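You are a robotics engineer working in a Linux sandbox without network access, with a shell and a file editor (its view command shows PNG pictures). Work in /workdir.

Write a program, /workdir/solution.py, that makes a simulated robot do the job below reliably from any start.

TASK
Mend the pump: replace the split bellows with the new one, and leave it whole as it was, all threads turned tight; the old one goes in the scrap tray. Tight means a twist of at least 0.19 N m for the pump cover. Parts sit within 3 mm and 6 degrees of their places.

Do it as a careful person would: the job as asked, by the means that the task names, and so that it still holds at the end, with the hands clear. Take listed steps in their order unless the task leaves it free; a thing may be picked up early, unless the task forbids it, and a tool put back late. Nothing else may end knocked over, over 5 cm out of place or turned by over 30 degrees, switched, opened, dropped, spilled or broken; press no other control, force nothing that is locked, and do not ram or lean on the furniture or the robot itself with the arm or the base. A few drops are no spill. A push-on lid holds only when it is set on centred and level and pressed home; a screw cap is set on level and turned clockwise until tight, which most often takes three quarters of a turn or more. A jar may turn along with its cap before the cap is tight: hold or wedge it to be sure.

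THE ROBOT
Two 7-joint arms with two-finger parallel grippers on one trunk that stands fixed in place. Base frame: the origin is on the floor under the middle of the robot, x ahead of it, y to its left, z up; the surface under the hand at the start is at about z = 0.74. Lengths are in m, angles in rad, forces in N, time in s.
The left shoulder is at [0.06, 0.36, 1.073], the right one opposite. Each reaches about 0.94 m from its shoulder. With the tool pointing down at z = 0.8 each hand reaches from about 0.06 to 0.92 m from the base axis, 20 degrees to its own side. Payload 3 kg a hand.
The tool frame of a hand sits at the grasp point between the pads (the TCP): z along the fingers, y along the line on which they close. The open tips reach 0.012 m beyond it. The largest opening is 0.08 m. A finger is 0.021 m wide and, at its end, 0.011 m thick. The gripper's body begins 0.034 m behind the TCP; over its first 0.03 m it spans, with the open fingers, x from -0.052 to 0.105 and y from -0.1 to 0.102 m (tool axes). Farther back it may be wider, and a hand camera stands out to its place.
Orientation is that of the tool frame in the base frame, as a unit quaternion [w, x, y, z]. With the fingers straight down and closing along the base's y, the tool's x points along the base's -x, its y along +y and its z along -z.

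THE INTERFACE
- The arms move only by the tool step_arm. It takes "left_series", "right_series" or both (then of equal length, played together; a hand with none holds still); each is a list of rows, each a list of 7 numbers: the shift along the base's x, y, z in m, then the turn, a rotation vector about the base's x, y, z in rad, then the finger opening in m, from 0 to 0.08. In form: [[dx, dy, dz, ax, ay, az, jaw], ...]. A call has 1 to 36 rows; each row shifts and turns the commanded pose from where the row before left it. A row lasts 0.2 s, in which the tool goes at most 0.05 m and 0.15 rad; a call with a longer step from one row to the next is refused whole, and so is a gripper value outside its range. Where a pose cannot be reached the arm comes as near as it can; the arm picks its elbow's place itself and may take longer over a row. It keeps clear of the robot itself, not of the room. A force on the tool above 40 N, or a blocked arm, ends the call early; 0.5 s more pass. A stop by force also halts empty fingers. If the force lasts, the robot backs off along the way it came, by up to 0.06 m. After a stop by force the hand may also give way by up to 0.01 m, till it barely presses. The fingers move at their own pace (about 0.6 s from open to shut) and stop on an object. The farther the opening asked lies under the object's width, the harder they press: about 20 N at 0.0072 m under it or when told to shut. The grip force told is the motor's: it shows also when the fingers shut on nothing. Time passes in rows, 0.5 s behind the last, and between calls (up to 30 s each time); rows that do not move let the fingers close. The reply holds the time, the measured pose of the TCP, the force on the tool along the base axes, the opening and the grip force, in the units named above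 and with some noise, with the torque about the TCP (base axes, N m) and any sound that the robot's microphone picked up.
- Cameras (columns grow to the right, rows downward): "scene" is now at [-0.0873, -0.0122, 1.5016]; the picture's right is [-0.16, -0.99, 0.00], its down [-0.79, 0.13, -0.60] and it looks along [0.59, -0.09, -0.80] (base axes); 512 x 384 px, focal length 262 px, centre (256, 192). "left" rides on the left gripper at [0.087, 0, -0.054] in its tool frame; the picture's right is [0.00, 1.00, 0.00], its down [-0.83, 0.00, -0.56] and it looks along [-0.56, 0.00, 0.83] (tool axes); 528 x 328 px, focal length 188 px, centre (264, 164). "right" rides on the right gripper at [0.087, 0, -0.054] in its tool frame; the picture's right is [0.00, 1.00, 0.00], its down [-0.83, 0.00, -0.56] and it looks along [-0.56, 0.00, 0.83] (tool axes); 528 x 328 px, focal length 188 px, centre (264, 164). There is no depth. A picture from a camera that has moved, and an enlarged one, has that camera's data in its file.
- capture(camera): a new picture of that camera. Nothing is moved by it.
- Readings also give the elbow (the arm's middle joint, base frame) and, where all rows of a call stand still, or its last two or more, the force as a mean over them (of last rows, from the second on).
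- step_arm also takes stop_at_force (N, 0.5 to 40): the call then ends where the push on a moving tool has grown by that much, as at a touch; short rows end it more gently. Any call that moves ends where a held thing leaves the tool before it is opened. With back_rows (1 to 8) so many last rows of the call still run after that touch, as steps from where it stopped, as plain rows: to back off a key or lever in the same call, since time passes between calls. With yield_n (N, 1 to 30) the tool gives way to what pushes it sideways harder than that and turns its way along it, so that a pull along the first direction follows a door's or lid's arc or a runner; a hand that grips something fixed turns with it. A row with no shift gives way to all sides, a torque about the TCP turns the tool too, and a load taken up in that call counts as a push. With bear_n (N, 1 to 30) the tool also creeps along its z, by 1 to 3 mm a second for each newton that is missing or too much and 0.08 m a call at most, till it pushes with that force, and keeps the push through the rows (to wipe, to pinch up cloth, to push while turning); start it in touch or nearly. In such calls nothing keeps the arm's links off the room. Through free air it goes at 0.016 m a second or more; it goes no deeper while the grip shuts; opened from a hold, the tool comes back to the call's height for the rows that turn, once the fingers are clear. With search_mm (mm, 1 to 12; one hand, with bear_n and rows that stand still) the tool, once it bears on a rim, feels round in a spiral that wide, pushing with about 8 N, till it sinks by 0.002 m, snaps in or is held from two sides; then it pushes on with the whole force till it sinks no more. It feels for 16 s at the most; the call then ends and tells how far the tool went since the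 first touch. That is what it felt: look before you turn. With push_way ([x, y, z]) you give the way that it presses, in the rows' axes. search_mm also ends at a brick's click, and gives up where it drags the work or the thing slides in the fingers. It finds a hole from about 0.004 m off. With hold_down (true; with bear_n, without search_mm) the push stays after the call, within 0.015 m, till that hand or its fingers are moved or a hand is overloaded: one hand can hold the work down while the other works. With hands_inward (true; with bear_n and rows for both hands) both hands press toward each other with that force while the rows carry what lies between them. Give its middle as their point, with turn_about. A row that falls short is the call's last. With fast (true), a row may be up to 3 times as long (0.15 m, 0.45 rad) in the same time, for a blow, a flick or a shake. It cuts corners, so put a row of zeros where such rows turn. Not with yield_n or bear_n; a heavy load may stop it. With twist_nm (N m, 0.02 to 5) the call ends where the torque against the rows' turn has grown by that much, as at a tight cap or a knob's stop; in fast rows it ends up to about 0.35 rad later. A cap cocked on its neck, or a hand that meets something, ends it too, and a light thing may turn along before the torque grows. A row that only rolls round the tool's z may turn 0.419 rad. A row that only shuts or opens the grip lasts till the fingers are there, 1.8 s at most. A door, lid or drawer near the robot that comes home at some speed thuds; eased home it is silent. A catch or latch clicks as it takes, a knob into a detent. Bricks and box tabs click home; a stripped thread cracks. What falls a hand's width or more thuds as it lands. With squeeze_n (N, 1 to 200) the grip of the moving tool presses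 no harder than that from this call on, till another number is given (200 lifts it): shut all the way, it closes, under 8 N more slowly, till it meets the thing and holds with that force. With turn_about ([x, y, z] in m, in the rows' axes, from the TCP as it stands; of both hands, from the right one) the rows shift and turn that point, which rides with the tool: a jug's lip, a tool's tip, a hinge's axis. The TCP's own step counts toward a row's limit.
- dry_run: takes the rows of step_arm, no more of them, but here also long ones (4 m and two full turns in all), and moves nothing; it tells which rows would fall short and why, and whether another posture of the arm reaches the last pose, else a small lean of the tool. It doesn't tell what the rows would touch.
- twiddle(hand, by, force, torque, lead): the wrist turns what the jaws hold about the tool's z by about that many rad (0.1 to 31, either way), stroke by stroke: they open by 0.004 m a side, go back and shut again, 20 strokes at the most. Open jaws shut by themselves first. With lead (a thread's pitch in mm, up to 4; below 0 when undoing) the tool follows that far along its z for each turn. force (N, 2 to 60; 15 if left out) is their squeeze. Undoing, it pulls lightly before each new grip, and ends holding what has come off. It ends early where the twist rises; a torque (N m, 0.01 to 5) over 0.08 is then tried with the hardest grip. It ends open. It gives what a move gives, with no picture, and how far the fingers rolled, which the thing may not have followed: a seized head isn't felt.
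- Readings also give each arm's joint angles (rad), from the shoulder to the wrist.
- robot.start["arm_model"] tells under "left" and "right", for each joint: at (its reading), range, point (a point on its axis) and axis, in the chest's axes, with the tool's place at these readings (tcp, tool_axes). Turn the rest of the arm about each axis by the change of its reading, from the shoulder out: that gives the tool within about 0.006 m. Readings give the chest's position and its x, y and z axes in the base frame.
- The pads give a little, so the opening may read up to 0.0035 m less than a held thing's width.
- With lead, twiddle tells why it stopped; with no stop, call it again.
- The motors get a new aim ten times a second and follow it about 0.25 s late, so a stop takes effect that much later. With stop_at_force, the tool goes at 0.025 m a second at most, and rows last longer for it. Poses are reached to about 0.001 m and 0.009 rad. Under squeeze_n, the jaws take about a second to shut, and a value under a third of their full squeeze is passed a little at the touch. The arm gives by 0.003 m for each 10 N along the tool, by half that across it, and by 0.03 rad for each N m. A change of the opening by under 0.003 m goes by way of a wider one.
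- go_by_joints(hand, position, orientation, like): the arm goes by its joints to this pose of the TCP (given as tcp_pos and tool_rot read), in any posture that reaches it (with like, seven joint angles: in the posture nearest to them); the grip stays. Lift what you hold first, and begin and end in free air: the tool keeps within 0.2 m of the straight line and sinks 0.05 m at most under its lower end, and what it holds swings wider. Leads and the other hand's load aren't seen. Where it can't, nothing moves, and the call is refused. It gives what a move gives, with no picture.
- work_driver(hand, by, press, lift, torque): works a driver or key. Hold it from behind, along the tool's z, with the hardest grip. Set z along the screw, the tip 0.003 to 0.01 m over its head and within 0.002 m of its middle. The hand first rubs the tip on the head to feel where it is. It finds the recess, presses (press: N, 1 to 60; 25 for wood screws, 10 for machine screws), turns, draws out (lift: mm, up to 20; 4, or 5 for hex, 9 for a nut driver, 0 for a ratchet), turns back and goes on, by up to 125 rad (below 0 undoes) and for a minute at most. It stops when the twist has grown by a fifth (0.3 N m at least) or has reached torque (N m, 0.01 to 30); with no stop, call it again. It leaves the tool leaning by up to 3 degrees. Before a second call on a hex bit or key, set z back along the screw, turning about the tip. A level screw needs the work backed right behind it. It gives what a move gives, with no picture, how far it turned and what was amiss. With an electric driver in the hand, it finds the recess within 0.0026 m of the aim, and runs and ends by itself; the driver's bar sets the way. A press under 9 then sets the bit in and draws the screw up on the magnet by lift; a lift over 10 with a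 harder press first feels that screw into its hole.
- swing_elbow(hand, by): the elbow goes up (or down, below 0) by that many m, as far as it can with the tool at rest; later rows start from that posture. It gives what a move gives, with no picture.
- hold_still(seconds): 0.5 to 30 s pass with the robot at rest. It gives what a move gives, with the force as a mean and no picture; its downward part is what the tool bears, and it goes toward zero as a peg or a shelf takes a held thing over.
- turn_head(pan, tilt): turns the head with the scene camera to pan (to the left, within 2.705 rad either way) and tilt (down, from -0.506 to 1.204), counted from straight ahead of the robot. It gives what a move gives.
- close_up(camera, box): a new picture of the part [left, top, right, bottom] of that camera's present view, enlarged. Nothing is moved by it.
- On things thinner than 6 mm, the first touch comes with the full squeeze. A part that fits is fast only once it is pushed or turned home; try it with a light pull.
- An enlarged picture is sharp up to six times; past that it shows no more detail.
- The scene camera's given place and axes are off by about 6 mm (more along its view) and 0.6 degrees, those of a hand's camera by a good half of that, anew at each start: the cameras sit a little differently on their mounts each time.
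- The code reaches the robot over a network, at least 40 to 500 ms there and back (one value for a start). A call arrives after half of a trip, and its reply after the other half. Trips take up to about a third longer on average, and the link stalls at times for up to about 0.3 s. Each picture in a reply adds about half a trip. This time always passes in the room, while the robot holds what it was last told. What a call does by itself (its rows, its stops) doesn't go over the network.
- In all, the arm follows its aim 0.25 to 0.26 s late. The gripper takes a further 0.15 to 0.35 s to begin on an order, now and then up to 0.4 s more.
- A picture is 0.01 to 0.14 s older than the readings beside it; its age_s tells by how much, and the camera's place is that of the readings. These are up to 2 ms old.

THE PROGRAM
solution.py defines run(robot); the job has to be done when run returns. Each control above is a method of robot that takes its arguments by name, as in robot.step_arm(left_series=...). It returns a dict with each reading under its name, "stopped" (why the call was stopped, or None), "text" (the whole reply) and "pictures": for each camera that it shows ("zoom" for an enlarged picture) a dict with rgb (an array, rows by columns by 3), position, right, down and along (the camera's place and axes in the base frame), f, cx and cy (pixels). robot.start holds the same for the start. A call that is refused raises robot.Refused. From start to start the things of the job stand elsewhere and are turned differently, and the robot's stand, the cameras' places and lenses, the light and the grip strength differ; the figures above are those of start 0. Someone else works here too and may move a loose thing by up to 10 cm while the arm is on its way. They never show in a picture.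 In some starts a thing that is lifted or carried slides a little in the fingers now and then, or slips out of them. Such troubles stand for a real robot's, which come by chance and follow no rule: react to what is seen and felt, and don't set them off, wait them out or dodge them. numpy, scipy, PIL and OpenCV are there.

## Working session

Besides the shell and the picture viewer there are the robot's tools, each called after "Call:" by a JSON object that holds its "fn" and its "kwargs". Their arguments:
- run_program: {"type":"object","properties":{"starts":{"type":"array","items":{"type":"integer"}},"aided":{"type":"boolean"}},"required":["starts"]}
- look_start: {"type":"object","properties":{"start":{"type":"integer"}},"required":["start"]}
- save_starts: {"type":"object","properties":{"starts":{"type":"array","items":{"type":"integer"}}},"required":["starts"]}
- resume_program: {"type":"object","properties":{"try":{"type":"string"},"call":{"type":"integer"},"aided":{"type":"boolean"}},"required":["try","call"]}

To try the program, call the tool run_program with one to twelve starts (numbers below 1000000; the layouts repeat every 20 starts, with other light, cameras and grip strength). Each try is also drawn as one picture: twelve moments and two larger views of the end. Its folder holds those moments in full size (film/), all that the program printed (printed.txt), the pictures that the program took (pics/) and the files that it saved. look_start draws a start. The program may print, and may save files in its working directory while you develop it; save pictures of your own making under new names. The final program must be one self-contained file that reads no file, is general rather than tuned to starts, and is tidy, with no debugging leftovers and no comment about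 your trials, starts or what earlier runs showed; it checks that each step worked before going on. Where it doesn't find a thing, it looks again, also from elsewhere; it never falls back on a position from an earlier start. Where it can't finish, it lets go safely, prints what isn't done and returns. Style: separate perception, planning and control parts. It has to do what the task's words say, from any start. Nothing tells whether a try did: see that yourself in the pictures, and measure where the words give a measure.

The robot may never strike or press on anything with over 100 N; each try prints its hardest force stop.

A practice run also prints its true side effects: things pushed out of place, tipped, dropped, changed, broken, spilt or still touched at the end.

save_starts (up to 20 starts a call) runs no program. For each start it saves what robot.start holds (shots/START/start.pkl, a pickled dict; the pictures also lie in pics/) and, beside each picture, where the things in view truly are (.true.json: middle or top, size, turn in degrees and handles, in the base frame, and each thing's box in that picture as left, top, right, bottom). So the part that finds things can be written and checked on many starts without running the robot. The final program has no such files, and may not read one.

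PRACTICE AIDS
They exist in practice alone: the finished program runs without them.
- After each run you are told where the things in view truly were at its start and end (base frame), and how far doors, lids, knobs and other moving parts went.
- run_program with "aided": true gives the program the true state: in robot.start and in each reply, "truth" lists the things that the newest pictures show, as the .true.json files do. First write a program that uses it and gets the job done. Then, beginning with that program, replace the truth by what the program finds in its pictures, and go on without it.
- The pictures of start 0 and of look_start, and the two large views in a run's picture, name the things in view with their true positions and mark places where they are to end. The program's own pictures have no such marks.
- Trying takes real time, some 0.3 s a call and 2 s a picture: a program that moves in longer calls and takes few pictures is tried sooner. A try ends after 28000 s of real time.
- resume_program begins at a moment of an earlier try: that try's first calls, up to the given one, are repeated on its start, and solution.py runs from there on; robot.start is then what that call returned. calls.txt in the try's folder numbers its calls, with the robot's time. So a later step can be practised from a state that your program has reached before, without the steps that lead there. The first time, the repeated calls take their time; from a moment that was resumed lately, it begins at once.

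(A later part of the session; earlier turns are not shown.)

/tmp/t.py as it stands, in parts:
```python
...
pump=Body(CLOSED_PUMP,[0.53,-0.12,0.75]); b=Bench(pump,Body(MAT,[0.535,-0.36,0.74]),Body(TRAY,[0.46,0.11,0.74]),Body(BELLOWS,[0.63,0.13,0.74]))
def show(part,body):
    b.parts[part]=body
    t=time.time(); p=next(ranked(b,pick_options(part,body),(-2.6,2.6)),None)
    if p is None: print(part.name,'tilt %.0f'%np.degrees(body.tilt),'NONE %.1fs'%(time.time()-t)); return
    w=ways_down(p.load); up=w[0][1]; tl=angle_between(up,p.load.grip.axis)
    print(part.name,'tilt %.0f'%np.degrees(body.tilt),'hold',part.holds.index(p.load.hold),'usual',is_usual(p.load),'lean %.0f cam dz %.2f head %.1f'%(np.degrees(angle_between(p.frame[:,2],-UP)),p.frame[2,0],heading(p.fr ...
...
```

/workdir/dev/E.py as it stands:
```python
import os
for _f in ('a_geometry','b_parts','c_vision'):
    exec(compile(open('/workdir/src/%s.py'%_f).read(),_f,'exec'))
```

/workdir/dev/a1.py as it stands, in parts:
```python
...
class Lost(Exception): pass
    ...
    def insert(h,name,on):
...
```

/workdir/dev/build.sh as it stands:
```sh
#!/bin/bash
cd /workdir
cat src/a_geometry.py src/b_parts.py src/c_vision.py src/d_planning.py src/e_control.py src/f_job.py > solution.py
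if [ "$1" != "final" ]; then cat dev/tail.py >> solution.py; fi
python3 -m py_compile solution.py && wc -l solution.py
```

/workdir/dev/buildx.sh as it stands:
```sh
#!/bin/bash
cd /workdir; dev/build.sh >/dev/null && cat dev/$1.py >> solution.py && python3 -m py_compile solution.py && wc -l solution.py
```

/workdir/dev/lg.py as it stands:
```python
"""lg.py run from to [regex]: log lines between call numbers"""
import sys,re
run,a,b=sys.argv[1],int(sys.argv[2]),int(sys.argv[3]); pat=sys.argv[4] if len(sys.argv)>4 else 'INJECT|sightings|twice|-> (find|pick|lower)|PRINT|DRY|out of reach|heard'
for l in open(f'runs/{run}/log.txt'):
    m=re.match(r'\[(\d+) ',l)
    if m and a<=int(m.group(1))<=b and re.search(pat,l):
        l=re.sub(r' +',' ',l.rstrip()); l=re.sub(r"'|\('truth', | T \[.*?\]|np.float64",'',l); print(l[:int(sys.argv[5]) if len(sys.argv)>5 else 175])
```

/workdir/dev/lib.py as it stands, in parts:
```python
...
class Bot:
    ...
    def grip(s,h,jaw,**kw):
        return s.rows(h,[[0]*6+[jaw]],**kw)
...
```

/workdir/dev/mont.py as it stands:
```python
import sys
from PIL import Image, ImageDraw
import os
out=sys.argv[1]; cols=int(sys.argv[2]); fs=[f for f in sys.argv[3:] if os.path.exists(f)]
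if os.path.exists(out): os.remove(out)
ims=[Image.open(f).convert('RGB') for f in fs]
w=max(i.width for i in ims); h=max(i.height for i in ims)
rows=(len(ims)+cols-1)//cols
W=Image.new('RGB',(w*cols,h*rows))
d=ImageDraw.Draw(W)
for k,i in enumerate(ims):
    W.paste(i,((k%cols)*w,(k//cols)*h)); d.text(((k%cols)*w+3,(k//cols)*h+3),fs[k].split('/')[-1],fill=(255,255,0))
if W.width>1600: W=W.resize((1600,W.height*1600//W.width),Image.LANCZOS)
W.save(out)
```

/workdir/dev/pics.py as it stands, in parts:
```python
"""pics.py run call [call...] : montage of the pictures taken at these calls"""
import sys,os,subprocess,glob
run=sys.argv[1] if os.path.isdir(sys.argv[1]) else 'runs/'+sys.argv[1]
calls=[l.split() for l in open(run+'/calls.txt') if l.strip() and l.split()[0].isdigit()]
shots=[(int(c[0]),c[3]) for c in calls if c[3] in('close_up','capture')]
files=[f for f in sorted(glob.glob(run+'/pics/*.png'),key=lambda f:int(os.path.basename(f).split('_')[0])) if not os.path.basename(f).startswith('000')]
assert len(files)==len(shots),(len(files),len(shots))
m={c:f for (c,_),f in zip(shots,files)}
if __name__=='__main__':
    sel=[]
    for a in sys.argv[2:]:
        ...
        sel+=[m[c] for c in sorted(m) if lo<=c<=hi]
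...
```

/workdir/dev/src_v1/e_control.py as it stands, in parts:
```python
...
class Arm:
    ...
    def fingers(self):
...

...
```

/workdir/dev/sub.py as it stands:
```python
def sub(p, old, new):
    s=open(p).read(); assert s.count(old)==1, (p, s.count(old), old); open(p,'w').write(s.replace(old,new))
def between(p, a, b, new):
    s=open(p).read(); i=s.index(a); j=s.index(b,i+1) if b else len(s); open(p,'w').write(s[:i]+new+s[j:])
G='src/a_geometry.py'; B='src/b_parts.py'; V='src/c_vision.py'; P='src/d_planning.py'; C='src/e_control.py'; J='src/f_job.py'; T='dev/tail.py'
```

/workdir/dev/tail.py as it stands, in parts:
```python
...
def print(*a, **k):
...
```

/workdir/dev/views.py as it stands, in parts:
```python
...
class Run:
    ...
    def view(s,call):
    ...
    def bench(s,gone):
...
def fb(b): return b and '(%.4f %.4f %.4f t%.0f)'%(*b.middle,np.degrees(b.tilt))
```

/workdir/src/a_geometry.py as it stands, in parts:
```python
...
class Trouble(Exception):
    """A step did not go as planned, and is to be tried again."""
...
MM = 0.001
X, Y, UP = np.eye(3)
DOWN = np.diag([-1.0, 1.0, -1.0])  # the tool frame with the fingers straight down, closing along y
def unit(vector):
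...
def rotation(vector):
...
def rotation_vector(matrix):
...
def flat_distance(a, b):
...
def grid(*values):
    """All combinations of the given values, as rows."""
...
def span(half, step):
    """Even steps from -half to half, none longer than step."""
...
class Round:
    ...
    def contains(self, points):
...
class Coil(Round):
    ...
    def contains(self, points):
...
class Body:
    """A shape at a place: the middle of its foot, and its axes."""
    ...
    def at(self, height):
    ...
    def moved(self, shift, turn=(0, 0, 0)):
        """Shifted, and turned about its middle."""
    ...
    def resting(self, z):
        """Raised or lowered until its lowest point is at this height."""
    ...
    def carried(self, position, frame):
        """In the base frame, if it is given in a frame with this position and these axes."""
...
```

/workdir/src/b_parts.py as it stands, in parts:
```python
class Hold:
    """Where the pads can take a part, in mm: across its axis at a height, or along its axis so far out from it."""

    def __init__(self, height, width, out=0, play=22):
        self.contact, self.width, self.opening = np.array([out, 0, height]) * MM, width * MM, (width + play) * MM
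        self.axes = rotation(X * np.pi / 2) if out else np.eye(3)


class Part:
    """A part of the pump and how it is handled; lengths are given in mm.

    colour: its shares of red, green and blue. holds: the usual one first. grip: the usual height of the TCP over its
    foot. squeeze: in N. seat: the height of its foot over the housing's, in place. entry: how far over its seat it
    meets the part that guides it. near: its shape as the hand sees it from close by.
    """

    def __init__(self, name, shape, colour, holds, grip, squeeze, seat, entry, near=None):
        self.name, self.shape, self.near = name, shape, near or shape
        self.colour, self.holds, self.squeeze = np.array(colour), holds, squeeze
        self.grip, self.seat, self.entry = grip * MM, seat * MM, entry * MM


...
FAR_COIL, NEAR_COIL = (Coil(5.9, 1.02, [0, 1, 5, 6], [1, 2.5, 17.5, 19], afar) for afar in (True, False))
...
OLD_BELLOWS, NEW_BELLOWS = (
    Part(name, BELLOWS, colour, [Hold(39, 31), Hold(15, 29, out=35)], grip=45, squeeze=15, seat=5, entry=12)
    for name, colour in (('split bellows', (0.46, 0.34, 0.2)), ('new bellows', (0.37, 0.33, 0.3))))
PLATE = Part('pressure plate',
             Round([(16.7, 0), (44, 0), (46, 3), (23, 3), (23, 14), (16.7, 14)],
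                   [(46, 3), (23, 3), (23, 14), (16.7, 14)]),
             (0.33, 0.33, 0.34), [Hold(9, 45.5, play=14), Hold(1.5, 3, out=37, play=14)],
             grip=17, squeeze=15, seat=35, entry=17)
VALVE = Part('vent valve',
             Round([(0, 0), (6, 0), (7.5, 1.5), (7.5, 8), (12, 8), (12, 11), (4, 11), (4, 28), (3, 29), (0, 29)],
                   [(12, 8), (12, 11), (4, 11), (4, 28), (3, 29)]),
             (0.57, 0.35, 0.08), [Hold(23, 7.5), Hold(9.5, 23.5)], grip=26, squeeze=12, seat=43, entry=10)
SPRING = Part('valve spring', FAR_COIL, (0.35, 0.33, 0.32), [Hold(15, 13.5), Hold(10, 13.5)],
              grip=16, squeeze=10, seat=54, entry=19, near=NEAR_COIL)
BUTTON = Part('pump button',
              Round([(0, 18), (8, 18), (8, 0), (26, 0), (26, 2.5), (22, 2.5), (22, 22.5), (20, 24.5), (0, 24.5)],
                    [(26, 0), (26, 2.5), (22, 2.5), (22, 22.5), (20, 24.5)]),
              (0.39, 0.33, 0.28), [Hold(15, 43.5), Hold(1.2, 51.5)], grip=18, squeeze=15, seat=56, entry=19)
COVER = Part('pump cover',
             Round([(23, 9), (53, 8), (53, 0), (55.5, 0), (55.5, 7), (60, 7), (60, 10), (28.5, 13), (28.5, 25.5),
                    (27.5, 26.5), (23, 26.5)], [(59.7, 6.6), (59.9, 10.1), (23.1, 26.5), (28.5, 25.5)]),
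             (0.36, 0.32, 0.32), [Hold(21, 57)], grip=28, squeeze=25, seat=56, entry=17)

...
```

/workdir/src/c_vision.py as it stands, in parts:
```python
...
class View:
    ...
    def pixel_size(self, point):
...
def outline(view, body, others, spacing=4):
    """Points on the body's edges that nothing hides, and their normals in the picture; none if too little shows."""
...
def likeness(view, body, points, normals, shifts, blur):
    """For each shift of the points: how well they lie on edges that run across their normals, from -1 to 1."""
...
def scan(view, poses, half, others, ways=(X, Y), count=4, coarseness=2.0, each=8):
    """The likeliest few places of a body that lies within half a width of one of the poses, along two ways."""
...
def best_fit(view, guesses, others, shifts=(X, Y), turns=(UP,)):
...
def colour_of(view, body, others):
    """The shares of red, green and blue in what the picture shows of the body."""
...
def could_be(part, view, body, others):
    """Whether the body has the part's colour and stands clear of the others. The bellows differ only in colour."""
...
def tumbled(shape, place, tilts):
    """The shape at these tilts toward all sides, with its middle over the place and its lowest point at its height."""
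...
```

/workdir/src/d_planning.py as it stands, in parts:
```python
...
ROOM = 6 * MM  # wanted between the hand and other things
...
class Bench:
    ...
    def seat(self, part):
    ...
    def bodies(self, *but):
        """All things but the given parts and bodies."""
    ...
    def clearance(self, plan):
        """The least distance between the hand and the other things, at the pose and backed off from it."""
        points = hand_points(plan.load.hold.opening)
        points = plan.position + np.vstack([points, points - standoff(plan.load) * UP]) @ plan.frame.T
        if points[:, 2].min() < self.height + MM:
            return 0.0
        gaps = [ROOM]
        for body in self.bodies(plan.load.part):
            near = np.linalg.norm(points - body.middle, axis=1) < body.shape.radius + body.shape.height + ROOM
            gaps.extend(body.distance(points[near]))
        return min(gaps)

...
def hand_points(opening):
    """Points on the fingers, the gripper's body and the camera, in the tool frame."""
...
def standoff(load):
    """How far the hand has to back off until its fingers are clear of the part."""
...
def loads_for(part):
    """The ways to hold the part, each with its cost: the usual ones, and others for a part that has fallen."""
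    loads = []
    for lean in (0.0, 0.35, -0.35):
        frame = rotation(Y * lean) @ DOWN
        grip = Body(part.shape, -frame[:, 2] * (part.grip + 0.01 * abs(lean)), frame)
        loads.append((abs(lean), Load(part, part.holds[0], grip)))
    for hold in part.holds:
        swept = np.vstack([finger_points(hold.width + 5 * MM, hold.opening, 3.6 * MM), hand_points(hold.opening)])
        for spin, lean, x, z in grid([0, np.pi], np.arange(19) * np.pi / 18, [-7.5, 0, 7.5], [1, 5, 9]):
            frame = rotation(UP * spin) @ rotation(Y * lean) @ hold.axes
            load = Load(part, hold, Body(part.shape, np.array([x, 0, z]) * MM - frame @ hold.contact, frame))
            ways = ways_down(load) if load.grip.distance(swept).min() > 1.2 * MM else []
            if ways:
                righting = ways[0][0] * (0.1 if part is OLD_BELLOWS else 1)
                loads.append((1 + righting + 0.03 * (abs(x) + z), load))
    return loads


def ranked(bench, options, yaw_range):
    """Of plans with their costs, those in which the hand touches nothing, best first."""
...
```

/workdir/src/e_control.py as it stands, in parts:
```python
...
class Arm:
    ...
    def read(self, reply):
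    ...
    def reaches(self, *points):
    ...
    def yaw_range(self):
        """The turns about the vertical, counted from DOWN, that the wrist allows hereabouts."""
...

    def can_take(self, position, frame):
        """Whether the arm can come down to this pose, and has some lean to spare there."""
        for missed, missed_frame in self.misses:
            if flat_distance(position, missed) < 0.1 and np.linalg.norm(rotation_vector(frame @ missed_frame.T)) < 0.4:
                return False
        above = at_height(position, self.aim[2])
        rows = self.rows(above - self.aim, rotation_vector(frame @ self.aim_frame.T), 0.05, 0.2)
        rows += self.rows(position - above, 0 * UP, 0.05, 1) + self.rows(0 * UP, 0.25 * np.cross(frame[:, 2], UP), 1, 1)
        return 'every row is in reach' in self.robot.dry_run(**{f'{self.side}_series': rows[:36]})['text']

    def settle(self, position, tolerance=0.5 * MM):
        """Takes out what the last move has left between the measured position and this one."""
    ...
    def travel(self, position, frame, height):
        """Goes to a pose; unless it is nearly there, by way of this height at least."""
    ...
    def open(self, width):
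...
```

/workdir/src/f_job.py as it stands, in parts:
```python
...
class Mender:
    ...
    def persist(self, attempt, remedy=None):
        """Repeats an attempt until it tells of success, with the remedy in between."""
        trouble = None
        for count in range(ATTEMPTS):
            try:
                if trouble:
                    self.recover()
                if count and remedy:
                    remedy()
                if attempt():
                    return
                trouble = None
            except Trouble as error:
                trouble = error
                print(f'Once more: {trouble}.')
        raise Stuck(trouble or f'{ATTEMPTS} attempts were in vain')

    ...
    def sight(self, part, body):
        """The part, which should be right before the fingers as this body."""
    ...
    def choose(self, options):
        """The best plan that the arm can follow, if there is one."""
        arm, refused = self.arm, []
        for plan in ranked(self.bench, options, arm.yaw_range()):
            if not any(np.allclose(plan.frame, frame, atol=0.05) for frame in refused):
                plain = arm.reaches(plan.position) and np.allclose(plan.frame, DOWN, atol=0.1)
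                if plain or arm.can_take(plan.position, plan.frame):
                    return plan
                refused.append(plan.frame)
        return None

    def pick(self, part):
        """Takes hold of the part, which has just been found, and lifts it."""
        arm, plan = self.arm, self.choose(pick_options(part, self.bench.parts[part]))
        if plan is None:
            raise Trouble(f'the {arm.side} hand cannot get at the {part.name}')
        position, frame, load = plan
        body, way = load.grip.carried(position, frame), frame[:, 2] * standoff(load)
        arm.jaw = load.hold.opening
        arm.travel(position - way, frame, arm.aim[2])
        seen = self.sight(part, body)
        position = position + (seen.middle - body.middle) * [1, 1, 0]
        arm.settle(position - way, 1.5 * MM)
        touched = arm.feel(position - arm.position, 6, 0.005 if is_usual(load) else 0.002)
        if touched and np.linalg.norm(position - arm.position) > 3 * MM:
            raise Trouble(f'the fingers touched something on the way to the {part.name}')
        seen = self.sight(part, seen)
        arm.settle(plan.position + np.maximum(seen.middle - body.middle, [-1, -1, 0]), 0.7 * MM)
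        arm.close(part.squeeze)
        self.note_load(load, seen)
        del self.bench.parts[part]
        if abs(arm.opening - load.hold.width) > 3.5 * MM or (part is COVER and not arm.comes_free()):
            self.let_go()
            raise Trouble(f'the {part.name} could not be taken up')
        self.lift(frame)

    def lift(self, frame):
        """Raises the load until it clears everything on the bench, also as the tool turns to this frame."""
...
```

View /workdir/m2.png

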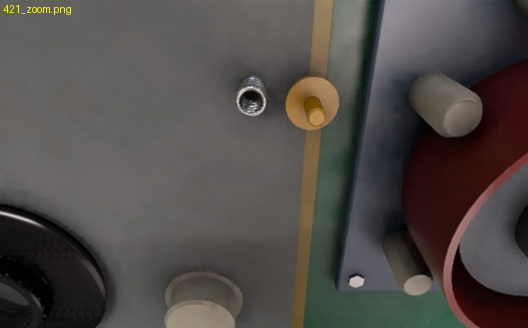

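View /workdir/m1.png

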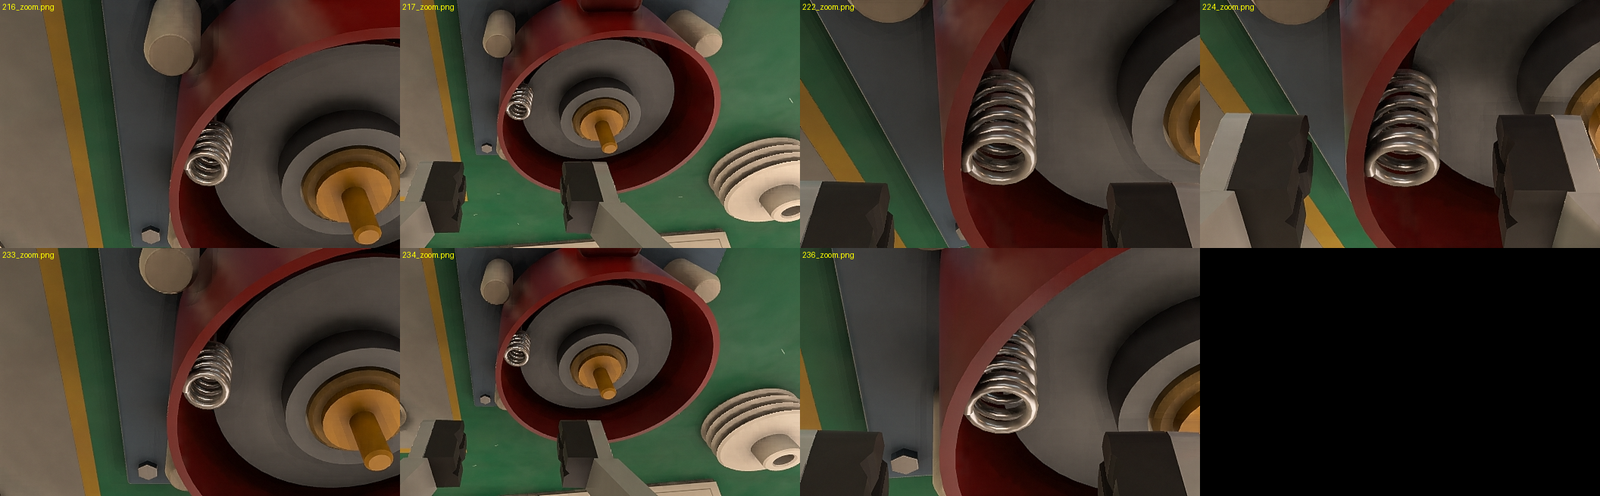

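```bash
cd /workdir && cat > /tmp/t4.py <<'E'
exec(open('/workdir/dev/views.py').read())
r=Run('029_start3'); v=r.view(373); b=r.bench((COVER,BUTTON,SPRING,VALVE,OLD_BELLOWS)); others=b.bodies()
poses=tumbled(VALVE.shape,np.array([0.63,-0.2,0.74]),np.unique(VALVE.shape.rests))
true=Body(VALVE.shape,[0.595,-0.179,0.74]); f=best_fit(v,[true],others); print(fb(f.body),f.support,colour_of(v,f.body,others),could_be(VALVE,v,f.body,others))
c=np.clip(VALVE.shape.radius / v.pixel_size(poses[0].middle) / 12, 2, 5); print(c)
g=scan(v,poses,0.065,[],count=80,coarseness=c,each=3)
print([(i,fb(x)) for i,x in enumerate(g) if flat_distance(x.middle,true.middle)<0.02][:10]); print([fb(x) for x in g[:8]])
pts,n=outline(v,poses[0],[],3*c); print(len(pts), likeness(v,poses[0],pts,n,(f.body.middle-poses[0].middle)[None],0.75*c), fb(poses[0]))
print([fb(x) for x in scan(v,poses[:1],0.065,[],count=3,coarseness=c,each=3)])
E
python3 /tmp/t4.py
```

```text
(0.5961 -0.1784 0.7545 t0) 0.8051528539867477 [0.46379045 0.34822804 0.18798151] False
2.0223308908678144
[(0, '(0.5960 -0.1780 0.7545 t0)'), (1, '(0.5920 -0.1800 0.7545 t180)'), (11, '(0.6026 -0.1777 0.7494 t115)'), (27, '(0.6016 -0.1777 0.7494 t115)'), (29, '(0.6016 -0.1756 0.7494 t115)'), (40, '(0.6046 -0.1838 0.7494 t115)'), (43, '(0.6016 -0.1807 0.7494 t115)'), (46, '(0.5930 -0.1810 0.7536 t55)'), (48, '(0.5890 -0.1820 0.7545 t0)'), (55, '(0.5920 -0.1800 0.7536 t55)')]
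['(0.5960 -0.1780 0.7545 t0)', '(0.5920 -0.1800 0.7545 t180)', '(0.5980 -0.1520 0.7520 t90)', '(0.6240 -0.1530 0.7520 t90)', '(0.6100 -0.1530 0.7520 t90)', '(0.6260 -0.1600 0.7520 t90)', '(0.6140 -0.1600 0.7520 t90)', '(0.6380 -0.1600 0.7520 t90)']
91 [0.8711824] (0.6300 -0.2000 0.7545 t0)
['(0.5960 -0.1780 0.7545 t0)', '(0.5890 -0.1820 0.7545 t0)', '(0.6900 -0.1490 0.7545 t0)']
```

```bash
cd /workdir && cat > /tmp/ed.py <<'E'
import sys; sys.path.insert(0,'/workdir/dev')
from sub import *
sub(B,"(0.57, 0.35, 0.08), [Hold(23, 7.5), Hold(9.5, 23.5)], grip=26, squeeze=12, seat=43, entry=10)",
      "(0.52, 0.35, 0.13), [Hold(23, 7.5, play=22), Hold(23, 7.5), Hold(9.5, 23.5)],\n             grip=26, squeeze=12, seat=43, entry=10)")
sub(B,"[Hold(39, 31), Hold(15, 29, out=35)], grip=45,","[Hold(39, 31, play=22), Hold(39, 31), Hold(15, 29, out=35)],\n         grip=45,")
sub(B,"[Hold(9, 45.5, play=14), Hold(1.5, 3, out=37, play=14)]","[Hold(9, 45.5, play=14), Hold(9, 45.5), Hold(1.5, 3, out=37)]")
sub(B,"[Hold(15, 13.5), Hold(10, 13.5)]","[Hold(15, 13.5, play=22), Hold(15, 13.5), Hold(10, 13.5)]")
sub(B,"[Hold(15, 43.5), Hold(1.2, 51.5)], grip=18,","[Hold(15, 43.5, play=22), Hold(15, 43.5), Hold(1.2, 51.5)],\n              grip=18,")
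sub(B,"[Hold(21, 57)]","[Hold(21, 57, play=22), Hold(21, 57)]")
sub(G,"out=0, play=22):","out=0, play=10):")
sub(G,"holds: the usual one first.","holds: the usual one, then those for a part that has fallen.")
sub(P,"    for hold in part.holds:\n","    for hold in part.holds[1:]:\n")
sub(P,"""        gaps = [ROOM]
        for body in self.bodies(plan.load.part):
""","""        tips = grid(span(0.0105, 0.011), np.arange(hold.width, hold.opening, 4 * MM) / 2, [0.012])
        closing, gaps = plan.position + np.vstack([tips, tips * [1, -1, 1]]) @ plan.frame.T, [ROOM]
        for body in self.bodies(plan.load.part):
            if body.contains(closing).any():
                return 0.0
""")
sub(P,"""        \"\"\"The least distance between the hand and the other things, at the pose and backed off from it.\"\"\"
        points = hand_points(plan.load.hold.opening)
""","""        \"\"\"The least distance between the open hand and the other things, at the pose and backed off from it.

        It is nil where something else stands between the fingers.
        \"\"\"
        hold = plan.load.hold
        points = hand_points(hold.opening)
""")
sub(C,"""    def can_take(self, position, frame):
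        \"\"\"Whether the arm can come down to this pose, and has some lean to spare there.\"\"\"
        for missed, missed_frame in self.misses:
            if flat_distance(position, missed) < 0.1 and np.linalg.norm(rotation_vector(frame @ missed_frame.T)) < 0.4:
                return False
""","""    def misses_at(self, position, frame):
        \"\"\"How often something has gone wrong at about this pose.\"\"\"
        return sum(flat_distance(position, where) < 0.1 and np.linalg.norm(rotation_vector(frame @ how.T)) < 0.4
                   for where, how in self.misses)

    def can_take(self, position, frame):
        \"\"\"Whether the arm can come down to this pose, and has some lean to spare there.\"\"\"
""")
sub(J,"""        for plan in ranked(self.bench, options, arm.yaw_range()):
            if not any(np.allclose(plan.frame, frame, atol=0.05) for frame in refused):
                plain = arm.reaches(plan.position) and np.allclose(plan.frame, DOWN, atol=0.1)
                if plain or arm.can_take(plan.position, plan.frame):
                    return plan
                refused.append(plan.frame)
        return None
""","""        for plan in ranked(self.bench, options, arm.yaw_range()):
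            position, frame, _ = plan
            plain = arm.reaches(position) and np.allclose(frame, DOWN, atol=0.1)
            if arm.misses_at(position, frame) > plain or any(np.allclose(frame, other, atol=0.05) for other in refused):
                continue
            if plain or arm.can_take(position, frame):
                return plan
            refused.append(frame)
        return None
""")
sub(J,"""            raise Trouble(f'the {arm.side} hand cannot get at the {part.name}')
        position, frame, load = plan
        body,""","""            arm.misses.clear()
            raise Trouble(f'the {arm.side} hand cannot get at the {part.name}')
        try:
            self.grasp(*plan)
        except Trouble:
            arm.misses.append((plan.position, plan.frame))
            raise
        self.lift(plan.frame)

    def grasp(self, planned, frame, load):
        \"\"\"Closes the fingers on the part, with a look from above it and another from between the fingers.\"\"\"
        arm, part = self.arm, load.part
        body,""")
sub(J,"""load.grip.carried(position, frame), frame[:, 2] * standoff(load)
        arm.jaw = load.hold.opening
        arm.travel(position - way, frame, arm.aim[2])
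        seen = self.sight(part, body)
        position = position + (seen""","""load.grip.carried(planned, frame), frame[:, 2] * standoff(load)
        arm.jaw = load.hold.opening
        arm.travel(planned - way, frame, arm.aim[2])
        seen = self.sight(part, body)
        position = planned + (seen""")
sub(J,"arm.settle(plan.position + np.maximum(","arm.settle(planned + np.maximum(")
sub(J,"""could not be taken up')
        self.lift(frame)
""","""could not be taken up')
""")
sub(J,"""                if attempt():
                    return
""","""                if attempt():
                    return self.arm.misses.clear()
""")
E
python3 /tmp/ed.py; python3 /tmp/t.py; cat >> /tmp/t.py <<'E'
print('spring on plate')
b.parts={p:b.seat(p) for p in (OLD_BELLOWS,PLATE,VALVE)}
for r,tl in ((32,0),(40,0),(47,0),(47,10),(35,90),(45,90)):
  for ang in (-90,0,180):
    a=np.radians(ang); rad=np.array([np.cos(a),np.sin(a),0])
    body=Body(FAR_COIL,[0,0,0],rotation((np.cross(UP,rad) if tl<50 else rad)*np.radians(tl))); body=body.moved(pump.foot+rad*r*MM-body.middle).resting(0.788); print(r,ang,end=' '); show(SPRING,body)
E
python3 /tmp/t.py | sed -n '/spring on plate/,$p'
```

```text
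75 loads 3.0s
pump cover tilt 0 hold 0 usual True lean 0 cam dz 0.00 head -0.0 z 89.0 put lean 0 tilt 0 -> 0 0.1s
589 loads 4.3s
pump button tilt 0 hold 0 usual True lean 0 cam dz 0.00 head -0.0 z 84.0 put lean 0 tilt 0 -> 0 0.4s
749 loads 3.0s
valve spring tilt 0 hold 0 usual True lean 0 cam dz 0.00 head -0.0 z 80.0 put lean 0 tilt 0 -> 0 0.9s
518 loads 5.0s
vent valve tilt 0 hold 0 usual True lean 0 cam dz 0.00 head -0.0 z 79.0 put lean 0 tilt 0 -> 0 0.3s
265 loads 3.2s
pressure plate tilt 0 hold 0 usual True lean 0 cam dz 0.00 head -0.0 z 62.0 put lean 0 tilt 0 -> 0 0.2s
369 loads 6.4s
split bellows tilt 0 hold 0 usual True lean 0 cam dz 0.00 head -0.0 z 60.0 put lean 0 tilt 0 -> 0 0.2s
new bellows tilt 0 hold 0 usual True lean 0 cam dz 0.00 head -0.0 z 45.0 put lean 0 tilt 0 -> 0 6.6s
new bellows tilt 90 hold 0 usual False lean 40 cam dz -0.64 head 1.6 z 43.0 put lean 50 tilt 0 -> 0 0.2s
new bellows tilt 150 NONE 0.2s
new bellows tilt 180 NONE 0.2s
pressure plate tilt 0 hold 0 usual True lean 0 cam dz 0.00 head -0.0 z 17.0 put lean 0 tilt 0 -> 0 0.1s
pressure plate tilt 180 NONE 0.1s
vent valve tilt 0 hold 0 usual True lean 0 cam dz 0.00 head -0.0 z 26.0 put lean 0 tilt 0 -> 0 0.3s
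vent valve tilt 55 hold 0 usual True lean 36 cam dz 0.55 head -1.4 z 22.2 put lean 20 tilt 0 -> 0 0.3s
vent valve tilt 90 hold 0 usual False lean 50 cam dz 0.77 head -1.6 z 17.8 put lean 40 tilt 0 -> 0 0.3s
vent valve tilt 115 hold 2 usual False lean 45 cam dz 0.71 head -1.6 z 17.9 put lean 15 tilt 55 -> 55 0.3s
vent valve tilt 180 hold 2 usual False lean 50 cam dz 0.77 head 0.0 z 22.7 put lean 15 tilt 115 -> 115 0.3s
valve spring tilt 0 hold 0 usual True lean 0 cam dz 0.00 head -0.0 z 16.0 put lean 0 tilt 0 -> 0 0.9s
valve spring tilt 90 hold 0 usual False lean 50 cam dz 0.77 head -1.6 z 18.5 put lean 34 tilt 6 -> 0 1.0s
valve spring tilt 180 hold 0 usual True lean 0 cam dz 0.00 head -0.0 z 16.0 put lean 0 tilt 0 -> 0 1.0s
pump button tilt 0 hold 0 usual True lean 0 cam dz 0.00 head -0.0 z 18.0 put lean 0 tilt 0 -> 0 0.4s
pump button tilt 102 hold 0 usual False lean 52 cam dz 0.79 head -1.6 z 17.8 put lean 38 tilt 12 -> 0 0.4s
pump button tilt 180 hold 2 usual False lean 40 cam dz 0.64 head 0.0 z 24.1 put lean 38 tilt 102 -> 102 0.4s
pump cover tilt 0 hold 0 usual True lean 0 cam dz 0.00 head -0.0 z 28.0 put lean 0 tilt 0 -> 0 0.1s
pump cover tilt 180 NONE 0.0s
split bellows tilt 30 hold 0 usual True lean 30 cam dz 0.50 head -1.6 z 75.0 put lean 0 tilt 0 -> 0 0.3s
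new bellows tilt 30 hold 0 usual True lean 30 cam dz 0.50 head -1.6 z 75.0 put lean 0 tilt 0 -> 0 0.2s
split bellows tilt 60 hold 2 usual False lean 30 cam dz 0.00 head 0.0 z 90.8 put lean 49 tilt 41 -> 0 0.3s
new bellows tilt 60 hold 0 usual True lean 50 cam dz -0.77 head 1.6 z 83.1 put lean 10 tilt 0 -> 0 1.2s
split bellows tilt 90 hold 2 usual False lean 0 cam dz 0.00 head 0.0 z 95.0 put lean 49 tilt 41 -> 0 0.2s
new bellows tilt 90 hold 2 usual False lean 0 cam dz 0.00 head 0.0 z 95.0 put lean 49 tilt 41 -> 0 0.8s
split bellows tilt 120 hold 2 usual False lean 30 cam dz 0.00 head 0.0 z 94.2 put lean 49 tilt 41 -> 0 2.8s
new bellows tilt 120 hold 2 usual False lean 30 cam dz 0.00 head 0.0 z 94.2 put lean 49 tilt 41 -> 0 2.8s
split bellows tilt 150 NONE 0.2s
new bellows tilt 150 NONE 0.2s
spring on plate
32 -90 valve spring tilt 0 hold 0 usual True lean 0 cam dz 0.00 head 1.6 z 64.0 put lean 0 tilt 0 -> 0 1.0s
32 0 valve spring tilt 0 hold 0 usual True lean 0 cam dz 0.00 head -0.0 z 64.0 put lean 0 tilt 0 -> 0 1.1s
32 180 valve spring tilt 0 hold 0 usual True lean 0 cam dz 0.00 head -0.0 z 64.0 put lean 0 tilt 0 -> 0 1.0s
40 -90 valve spring tilt 0 hold 0 usual True lean 0 cam dz 0.00 head -1.6 z 68.0 put lean 0 tilt 0 -> 0 22.3s
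40 0 valve spring tilt 0 hold 0 usual True lean 0 cam dz 0.00 head -0.0 z 68.0 put lean 0 tilt 0 -> 0 12.8s
40 180 valve spring tilt 0 hold 0 usual True lean 0 cam dz 0.00 head -0.0 z 68.0 put lean 0 tilt 0 -> 0 14.5s
47 -90 valve spring tilt 0 hold 0 usual True lean 0 cam dz 0.00 head -0.0 z 72.0 put lean 0 tilt 0 -> 0 21.9s
47 0 valve spring tilt 0 hold 0 usual True lean 0 cam dz 0.00 head 1.6 z 72.0 put lean 0 tilt 0 -> 0 27.5s
47 180 valve spring tilt 0 hold 0 usual True lean 0 cam dz 0.00 head 1.6 z 72.0 put lean 0 tilt 0 -> 0 29.1s
47 -90 valve spring tilt 10 hold 0 usual True lean 25 cam dz -0.38 head 0.3 z 68.4 put lean 20 tilt 0 -> 0 1.2s
47 0 valve spring tilt 10 hold 0 usual True lean 25 cam dz 0.38 head 1.3 z 68.4 put lean 20 tilt 0 -> 0 1.2s
47 180 valve spring tilt 10 hold 0 usual True lean 10 cam dz 0.00 head -1.6 z 72.8 put lean 0 tilt 0 -> 0 12.3s
35 -90 valve spring tilt 90 NONE 16.3s
35 0 valve spring tilt 90 NONE 33.7s
35 180 valve spring tilt 90 NONE 33.2s
45 -90 valve spring tilt 90 NONE 15.0s
45 0 valve spring tilt 90 NONE 28.0s
45 180 valve spring tilt 90 NONE 29.5sTraceback (most recent call last):
  File "/tmp/ed.py", line 10, in <module>
    sub(G,"out=0, play=22):","out=0, play=10):")
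    ~~~^^^^^^^^^^^^^^^^^^^^^^^^^^^^^^^^^^^^^^^^^
  File "/workdir/dev/sub.py", line 2, in sub
    s=open(p).read(); assert s.count(old)==1, (p, s.count(old), old); open(p,'w').write(s.replace(old,new))
                             ^^^^^^^^^^^^^^^
AssertionError: ('src/a_geometry.py', 0, 'out=0, play=22):')
```

```bash
cd /workdir && python3 - <<'E'
s=open('/tmp/ed.py').read()
i=s.index('sub(B,"(0.57'); j=s.index('sub(G,"out=0, play=22)')
s=s[:i]+s[j:].replace('sub(G,','sub(B,')
s+='''
between(B,"class Hold:","class Part:",\'\'\'class Hold:
    """Where the pads can take a part, in mm: across its axis at a height, or along its axis, so far out from it."""

    def __init__(self, height, width, out=None, play=10):
        self.width, self.opening, self.along = width * MM, (width + play) * MM, out is not None
        self.contact = np.array([out or 0, 0, height]) * MM
        self.axes = rotation(X * np.pi / 2) if self.along else np.eye(3)


\'\'\')
sub(P,"""    out, _, height = load.hold.contact
    axis = load.grip.axis if out else unit(grip.axis * [1, 0, 1])
""","""    axis = load.grip.axis if load.hold.along else unit(grip.axis * [1, 0, 1])
""")
sub(P,"grip.at(height)[1]","grip.at(load.hold.contact[2])[1]")
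sub(B,"Hold(15, 13.5), Hold(10, 13.5)]","Hold(15, 13.5), Hold(10, 13.5), Hold(10, 20, out=0)]")
sub(B,"Hold(9.5, 23.5)]","Hold(9.5, 23.5), Hold(14.5, 29, out=0)]")
sub(B,"Hold(1.2, 51.5)]","Hold(1.2, 51.5), Hold(12.2, 24.5, out=13)]")
'''
exec(s)
E
grep -n "class Hold" src/*.py; python3 /tmp/t.py | sed 's/usual//; s/cam dz//' | cut -c1-120 | sed -n '13,$p'
```

```text
src/b_parts.py:1:class Hold:
new bellows tilt 0 hold 0  True lean 0  0.00 head -0.0 z 45.0 put lean 0 tilt 0 -> 0 4.9s
new bellows tilt 90 hold 1  False lean 40  -0.64 head 1.6 z 43.0 put lean 50 tilt 0 -> 0 0.2s
new bellows tilt 150 NONE 0.2s
new bellows tilt 180 NONE 0.2s
pressure plate tilt 0 hold 0  True lean 0  0.00 head -0.0 z 17.0 put lean 0 tilt 0 -> 0 0.2s
pressure plate tilt 180 NONE 0.1s
vent valve tilt 0 hold 0  True lean 0  0.00 head -0.0 z 26.0 put lean 0 tilt 0 -> 0 0.4s
vent valve tilt 55 hold 0  True lean 36  0.55 head -1.4 z 22.2 put lean 20 tilt 0 -> 0 0.4s
vent valve tilt 90 hold 1  False lean 50  0.77 head -1.6 z 17.8 put lean 40 tilt 0 -> 0 0.4s
vent valve tilt 115 hold 2  False lean 45  0.71 head -1.6 z 17.9 put lean 15 tilt 55 -> 55 0.4s
vent valve tilt 180 hold 2  False lean 50  0.77 head 0.0 z 22.7 put lean 15 tilt 115 -> 115 0.4s
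valve spring tilt 0 hold 0  True lean 0  0.00 head -0.0 z 16.0 put lean 0 tilt 0 -> 0 0.8s
valve spring tilt 90 hold 1  False lean 50  0.77 head -1.6 z 18.5 put lean 34 tilt 6 -> 0 0.8s
valve spring tilt 180 hold 0  True lean 0  0.00 head -0.0 z 16.0 put lean 0 tilt 0 -> 0 0.8s
pump button tilt 0 hold 0  True lean 0  0.00 head -0.0 z 18.0 put lean 0 tilt 0 -> 0 0.5s
pump button tilt 102 hold 1  False lean 52  0.79 head -1.6 z 17.8 put lean 38 tilt 12 -> 0 0.5s
pump button tilt 180 hold 2  False lean 40  0.64 head 0.0 z 24.1 put lean 38 tilt 102 -> 102 0.5s
pump cover tilt 0 hold 0  True lean 0  0.00 head -0.0 z 28.0 put lean 0 tilt 0 -> 0 0.0s
pump cover tilt 180 NONE 0.0s
split bellows tilt 30 hold 0  True lean 30  0.50 head -1.6 z 75.0 put lean 0 tilt 0 -> 0 0.3s
new bellows tilt 30 hold 0  True lean 30  0.50 head -1.6 z 75.0 put lean 0 tilt 0 -> 0 0.3s
split bellows tilt 60 hold 2  False lean 30  0.00 head 0.0 z 86.7 put lean 49 tilt 41 -> 0 0.2s
new bellows tilt 60 hold 1  False lean 40  -0.64 head 1.6 z 78.5 put lean 20 tilt 0 -> 0 0.6s
split bellows tilt 90 hold 2  False lean 0  0.00 head 0.0 z 95.0 put lean 49 tilt 41 -> 0 0.2s
new bellows tilt 90 hold 2  False lean 0  0.00 head 0.0 z 95.0 put lean 49 tilt 41 -> 0 0.6s
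split bellows tilt 120 hold 2  False lean 30  0.00 head 0.0 z 94.2 put lean 49 tilt 41 -> 0 0.7s
new bellows tilt 120 hold 2  False lean 30  0.00 head 0.0 z 94.2 put lean 49 tilt 41 -> 0 0.5s
split bellows tilt 150 NONE 0.2s
new bellows tilt 150 NONE 0.2s
spring on plate
32 -90 valve spring tilt 0 hold 0  True lean 20  -0.34 head -1.6 z 67.5 put lean 20 tilt 0 -> 0 1.1s
32 0 valve spring tilt 0 hold 0  True lean 20  -0.34 head -0.0 z 67.5 put lean 20 tilt 0 -> 0 1.0s
32 180 valve spring tilt 0 hold 0  True lean 20  0.34 head -0.0 z 67.5 put lean 20 tilt 0 -> 0 1.1s
40 -90 valve spring tilt 0 hold 1  False lean 20  0.34 head -1.6 z 74.0 put lean 20 tilt 0 -> 0 11.5s
40 0 valve spring tilt 0 hold 1  False lean 20  0.34 head -0.0 z 74.0 put lean 20 tilt 0 -> 0 7.7s
40 180 valve spring tilt 0 hold 1  False lean 20  -0.34 head -0.0 z 74.0 put lean 20 tilt 0 -> 0 9.4s
47 -90 valve spring tilt 0 hold 1  False lean 10  0.17 head 1.3 z 62.7 put lean 8 tilt 2 -> 0 8.2s
47 0 valve spring tilt 0 hold 1  False lean 0  0.00 head -0.0 z 68.0 put lean 0 tilt 0 -> 0 5.7s
47 180 valve spring tilt 0 hold 1  False lean 0  0.00 head -0.0 z 68.0 put lean 0 tilt 0 -> 0 5.9s
47 -90 valve spring tilt 10 hold 1  False lean 11  0.18 head 1.3 z 67.5 put lean 20 tilt 0 -> 0 9.2s
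47 0 valve spring tilt 10 hold 1  False lean 11  -0.18 head -0.3 z 67.5 put lean 20 tilt 0 -> 0 6.0s
47 180 valve spring tilt 10 hold 1  False lean 11  0.18 head -0.3 z 67.5 put lean 20 tilt 0 -> 0 6.3s
35 -90 valve spring tilt 90 hold 3  False lean 5  -0.09 head -1.6 z 63.9 put lean 0 tilt 90 -> 90 14.8s
35 0 valve spring tilt 90 hold 3  False lean 5  -0.09 head 0.0 z 63.9 put lean 0 tilt 90 -> 90 10.2s
35 180 valve spring tilt 90 hold 3  False lean 5  0.09 head -0.0 z 63.9 put lean 0 tilt 90 -> 90 10.6s
45 -90 valve spring tilt 90 NONE 15.1s
45 0 valve spring tilt 90 NONE 15.3s
45 180 valve spring tilt 90 NONE 15.2s
```

```bash
cd /workdir && python3 /tmp/t.py 2>/dev/null | head -12 | grep -v loads | cut -c1-110; dev/buildx.sh x_drop
```

```text
pump cover tilt 0 hold 0 usual True lean 0 cam dz 0.00 head -0.0 z 89.0 put lean 0 tilt 0 -> 0 0.0s
pump button tilt 0 hold 0 usual True lean 0 cam dz 0.00 head -0.0 z 84.0 put lean 0 tilt 0 -> 0 0.5s
valve spring tilt 0 hold 0 usual True lean 0 cam dz 0.00 head -0.0 z 80.0 put lean 0 tilt 0 -> 0 0.8s
vent valve tilt 0 hold 0 usual True lean 0 cam dz 0.00 head -0.0 z 79.0 put lean 0 tilt 0 -> 0 0.4s
pressure plate tilt 0 hold 0 usual True lean 0 cam dz 0.00 head -0.0 z 62.0 put lean 0 tilt 0 -> 0 0.2s
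split bellows tilt 0 hold 0 usual True lean 0 cam dz 0.00 head -0.0 z 60.0 put lean 0 tilt 0 -> 0 0.2s
1654 solution.py
```

Call:
{"fn": "run_program", "kwargs": {"starts": [3,9], "aided": true}}

```text
start 3: the program ran to its end; ended at 1166 s after 664 calls; force stops 0; side effects: none; picture: runs/030_start3/film.png
truly, at the start (base frame, m): new bellows middle [0.702, 0.114, 0.763], turned 7.0 degrees; pump button middle [0.63, -0.07, 0.818], turned -90.0 degrees; pump cover middle [0.63, -0.07, 0.814], turned -90.0 degrees; scrap tray top [0.56, 0.207, 0.744], turned -98.0 degrees; pump lid housing middle [0.62, -0.07, 0.779], turned -90.0 degrees; scrap tray middle [0.56, 0.207, 0.755], turned -98.0 degrees
truly, at the end (base frame, m): new bellows middle [0.63, -0.067, 0.778], turned 7.0 degrees; pump button middle [0.631, -0.067, 0.818], turned -88.0 degrees; pump cover middle [0.63, -0.068, 0.814], turned -22.0 degrees; split bellows middle [0.561, 0.206, 0.767], turned -89.0 degrees; scrap tray top [0.56, 0.207, 0.744], turned -98.0 degrees; spare stopper middle [0.6, -0.6, 0.755], turned 90.0 degrees; cream spares box left inner wall middle [0.607, -0.722, 0.741], turned to 0.0 degrees (shut 90.0, open 0.0); scrap tray middle [0.56, 0.207, 0.755], turned -98.0 degrees; cream spares box left wall top middle [0.607, -0.754, 0.741], turned to 0.0 degrees (shut 90.0, open 0.0); cream spares box left front ear middle [0.524, -0.797, 0.741], turned to -0.0 degrees (shut 90.0, open 0.0)
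truly, parts that move: cream spares box left inner wall turns from 90 (shut) to 0 (open) degrees: 0 at the start, 0 to 0 on the way, 0 at the end; cream spares box left wall top turns from 90 (shut) to 0 (open) degrees: 0 at the start, 0 to 0 on the way, 0 at the end; cream spares box left front ear turns from 90 (shut) to 0 (open) degrees: -0 at the start, -0 to -0 on the way, -0 at the end; cream spares box left back ear turns from 90 (shut) to 0 (open) degrees: 0 at the start, 0 to 0 on the way, 0 at the end; cream spares box left outer wall turns from 90 (shut) to 0 (open) degrees: -0 at the start, -0 to -0 on the way, -0 at the end
Once more: injected drop of the valve spring.
Once more: injected drop of the vent valve.
Once more: injected drop of the vent valve.
Once more: injected drop of the valve spring.
Once more: the right arm does not reach [ 0.531 -0.298  0.785].
The pump is mended.

start 9: the program ran to its end; ended at 416 s after 191 calls; force stops 0; side effects: none; picture: runs/030_start9/film.png
truly, at the start (base frame, m): new bellows middle [0.644, 0.166, 0.763], turned 109.0 degrees; pump button middle [0.53, -0.02, 0.818], turned -90.0 degrees; pump cover middle [0.53, -0.02, 0.814], turned -90.0 degrees; scrap tray top [0.482, 0.26, 0.744], turned -90.0 degrees; scrap tray middle [0.482, 0.26, 0.755], turned -90.0 degrees; leaflet middle [0.876, -0.017, 0.873], turned -81.0 degrees; pump lid housing middle [0.52, -0.02, 0.779], turned -90.0 degrees
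truly, at the end (base frame, m): new bellows middle [0.644, 0.166, 0.763], turned 109.0 degrees; pressure plate middle [0.529, -0.022, 0.792], turned -91.0 degrees; vent valve middle [0.529, -0.022, 0.807], turned -91.0 degrees; valve spring middle [0.514, -0.066, 0.798], turned -59.0 degrees; pump button middle [0.63, -0.199, 0.752], turned -89.0 degrees; pump cover middle [0.62, -0.319, 0.753], turned 66.0 degrees; split bellows middle [0.529, -0.022, 0.778], turned -91.0 degrees; scrap tray top [0.482, 0.26, 0.744], turned -90.0 degrees; spare stopper middle [0.5, -0.55, 0.755], turned 90.0 degrees; cream spares box left inner wall middle [0.507, -0.672, 0.741], turned to 0.0 degrees (shut 90.0, open 0.0); scrap tray middle [0.482, 0.26, 0.755], turned -90.0 degrees; cream spares box left wall top middle [0.507, -0.704, 0.741], turned to 0.0 degrees (shut 90.0, open 0.0); cream spares box left front ear middle [0.424, -0.747, 0.741], turned to -0.0 degrees (shut 90.0, open 0.0); cream spares box left outer wall middle [0.507, -0.737, 0.741], turned to -0.0 degrees (shut 90.0, open 0.0); cream spares box left back ear middle [0.589, -0.747, 0.741], turned to 0.0 degrees (shut 90.0, open 0.0)
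truly, parts that move: cream spares box left inner wall turns from 90 (shut) to 0 (open) degrees: 0 at the start, 0 to 0 on the way, 0 at the end; cream spares box left wall top turns from 90 (shut) to 0 (open) degrees: 0 at the start, 0 to 0 on the way, 0 at the end; cream spares box left front ear turns from 90 (shut) to 0 (open) degrees: -0 at the start, -0 to -0 on the way, -0 at the end; cream spares box left outer wall turns from 90 (shut) to 0 (open) degrees: -0 at the start, -0 to -0 on the way, -0 at the end; cream spares box left back ear turns from 90 (shut) to 0 (open) degrees: 0 at the start, 0 to 0 on the way, 0 at the end; cream spares box left lid wing turns from 90 (shut) to 0 (open) degrees: 0 at the start, 0 to 0 on the way, 0 at the end
Once more: injected drop of the valve spring.
Once more: the fingers touched something on the way to the valve spring.
Once more: the fingers touched something on the way to the valve spring.
Once more: the right hand cannot get at the valve spring.
Once more: the fingers touched something on the way to the valve spring.
Once more: the fingers touched something on the way to the valve spring.
Once more: the right hand cannot get at the valve spring.
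Once more: the fingers touched something on the way to the valve spring.
Gave up: the fingers touched something on the way to the valve spring. Not done: take the valve spring off; take the vent valve off; take the pressure plate off; put the split bellows in the scrap tray; put the new bellows in; put the pressure plate in; put the vent valve in; put the valve spring in; put the pump button in; put the pump cover in; screw the cover tight; see that the split bellows still lies in the tray.
```

```bash
cd /workdir && python3 dev/lg.py 030_start9 120 150 'twice|measure |-> (find|pick|lower)|DRY|PRINT|step|colour' 150 | head -24; python3 dev/pics.py 030_start9 124-142
```

```text
[122 239] measure_twice (0.5149 -0.0684 0.8092 tilt 163.9) sup 0.71 colour [0.4 0.33 0.28] 6.4s
[123 239] -> find ([0.5154, -0.0656, 0.7996], tilt 16, [0.516, -0.066, 0.798], 16))
[123 239] colour valve spring [0.391, 0.329, 0.28] housing (0.5293 -0.0196 0.7500 tilt 0.0)
[124 239] DRY every row is in reach
[127 260] measure (0.5162 -0.0638 0.7900 tilt 16.1) sup 0.61 d [ 0.3 -0.9 0. ] 2.0s
[128 264] step [0.513, -0.0703, 0.8246] F [-0.3, -0.3, -0.3] op 0.0251 stopped in row 8 (right hand): the force on the tool changed by as much as was 
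[128 264] PRINT Once more: the fingers touched something on the way to the valve spring.
[133 273] measure (0.5137 -0.0629 0.7900 tilt 16.1) sup 0.65 d [-2.5 0.1 0. ] 1.0s
[134 273] -> find ([0.5129, -0.0655, 0.7996], tilt 16, [0.514, -0.066, 0.798], 14))
[134 273] colour valve spring [0.399, 0.326, 0.275] housing (0.5292 -0.0203 0.7500 tilt 0.0)
[135 273] DRY every row is in reach
[138 286] measure (0.5143 -0.0637 0.7872 tilt 13.6) sup 0.64 d [ 0.9 -0.5 -2.6] 2.0s
[140 292] step [0.5144, -0.07, 0.8246] F [-0.9, 0.1, 2.5] op 0.0233 stopped in row 9 (right hand): the force on the tool changed by as much as was ask
[140 292] PRINT Once more: the fingers touched something on the way to the valve spring.
[145 298] measure (0.5136 -0.0631 0.7900 tilt 16.1) sup 0.65 d [-0.1 -0.2 0. ] 1.1s
[146 298] -> find ([0.5128, -0.0657, 0.7996], tilt 16, [0.514, -0.066, 0.798], 14))
[146 298] colour valve spring [0.391, 0.329, 0.28] housing (0.5292 -0.0205 0.7500 tilt 0.0)
[146 298] PRINT Once more: the right hand cannot get at the valve spring.
[150 317] measure (0.5136 -0.0629 0.7900 tilt 16.1) sup 0.66 d [0. 0.2 0. ] 1.0s
[(127, '155_zoom.png'), (133, '162_zoom.png'), (134, '163_zoom.png'), (138, '168_zoom.png')]
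```

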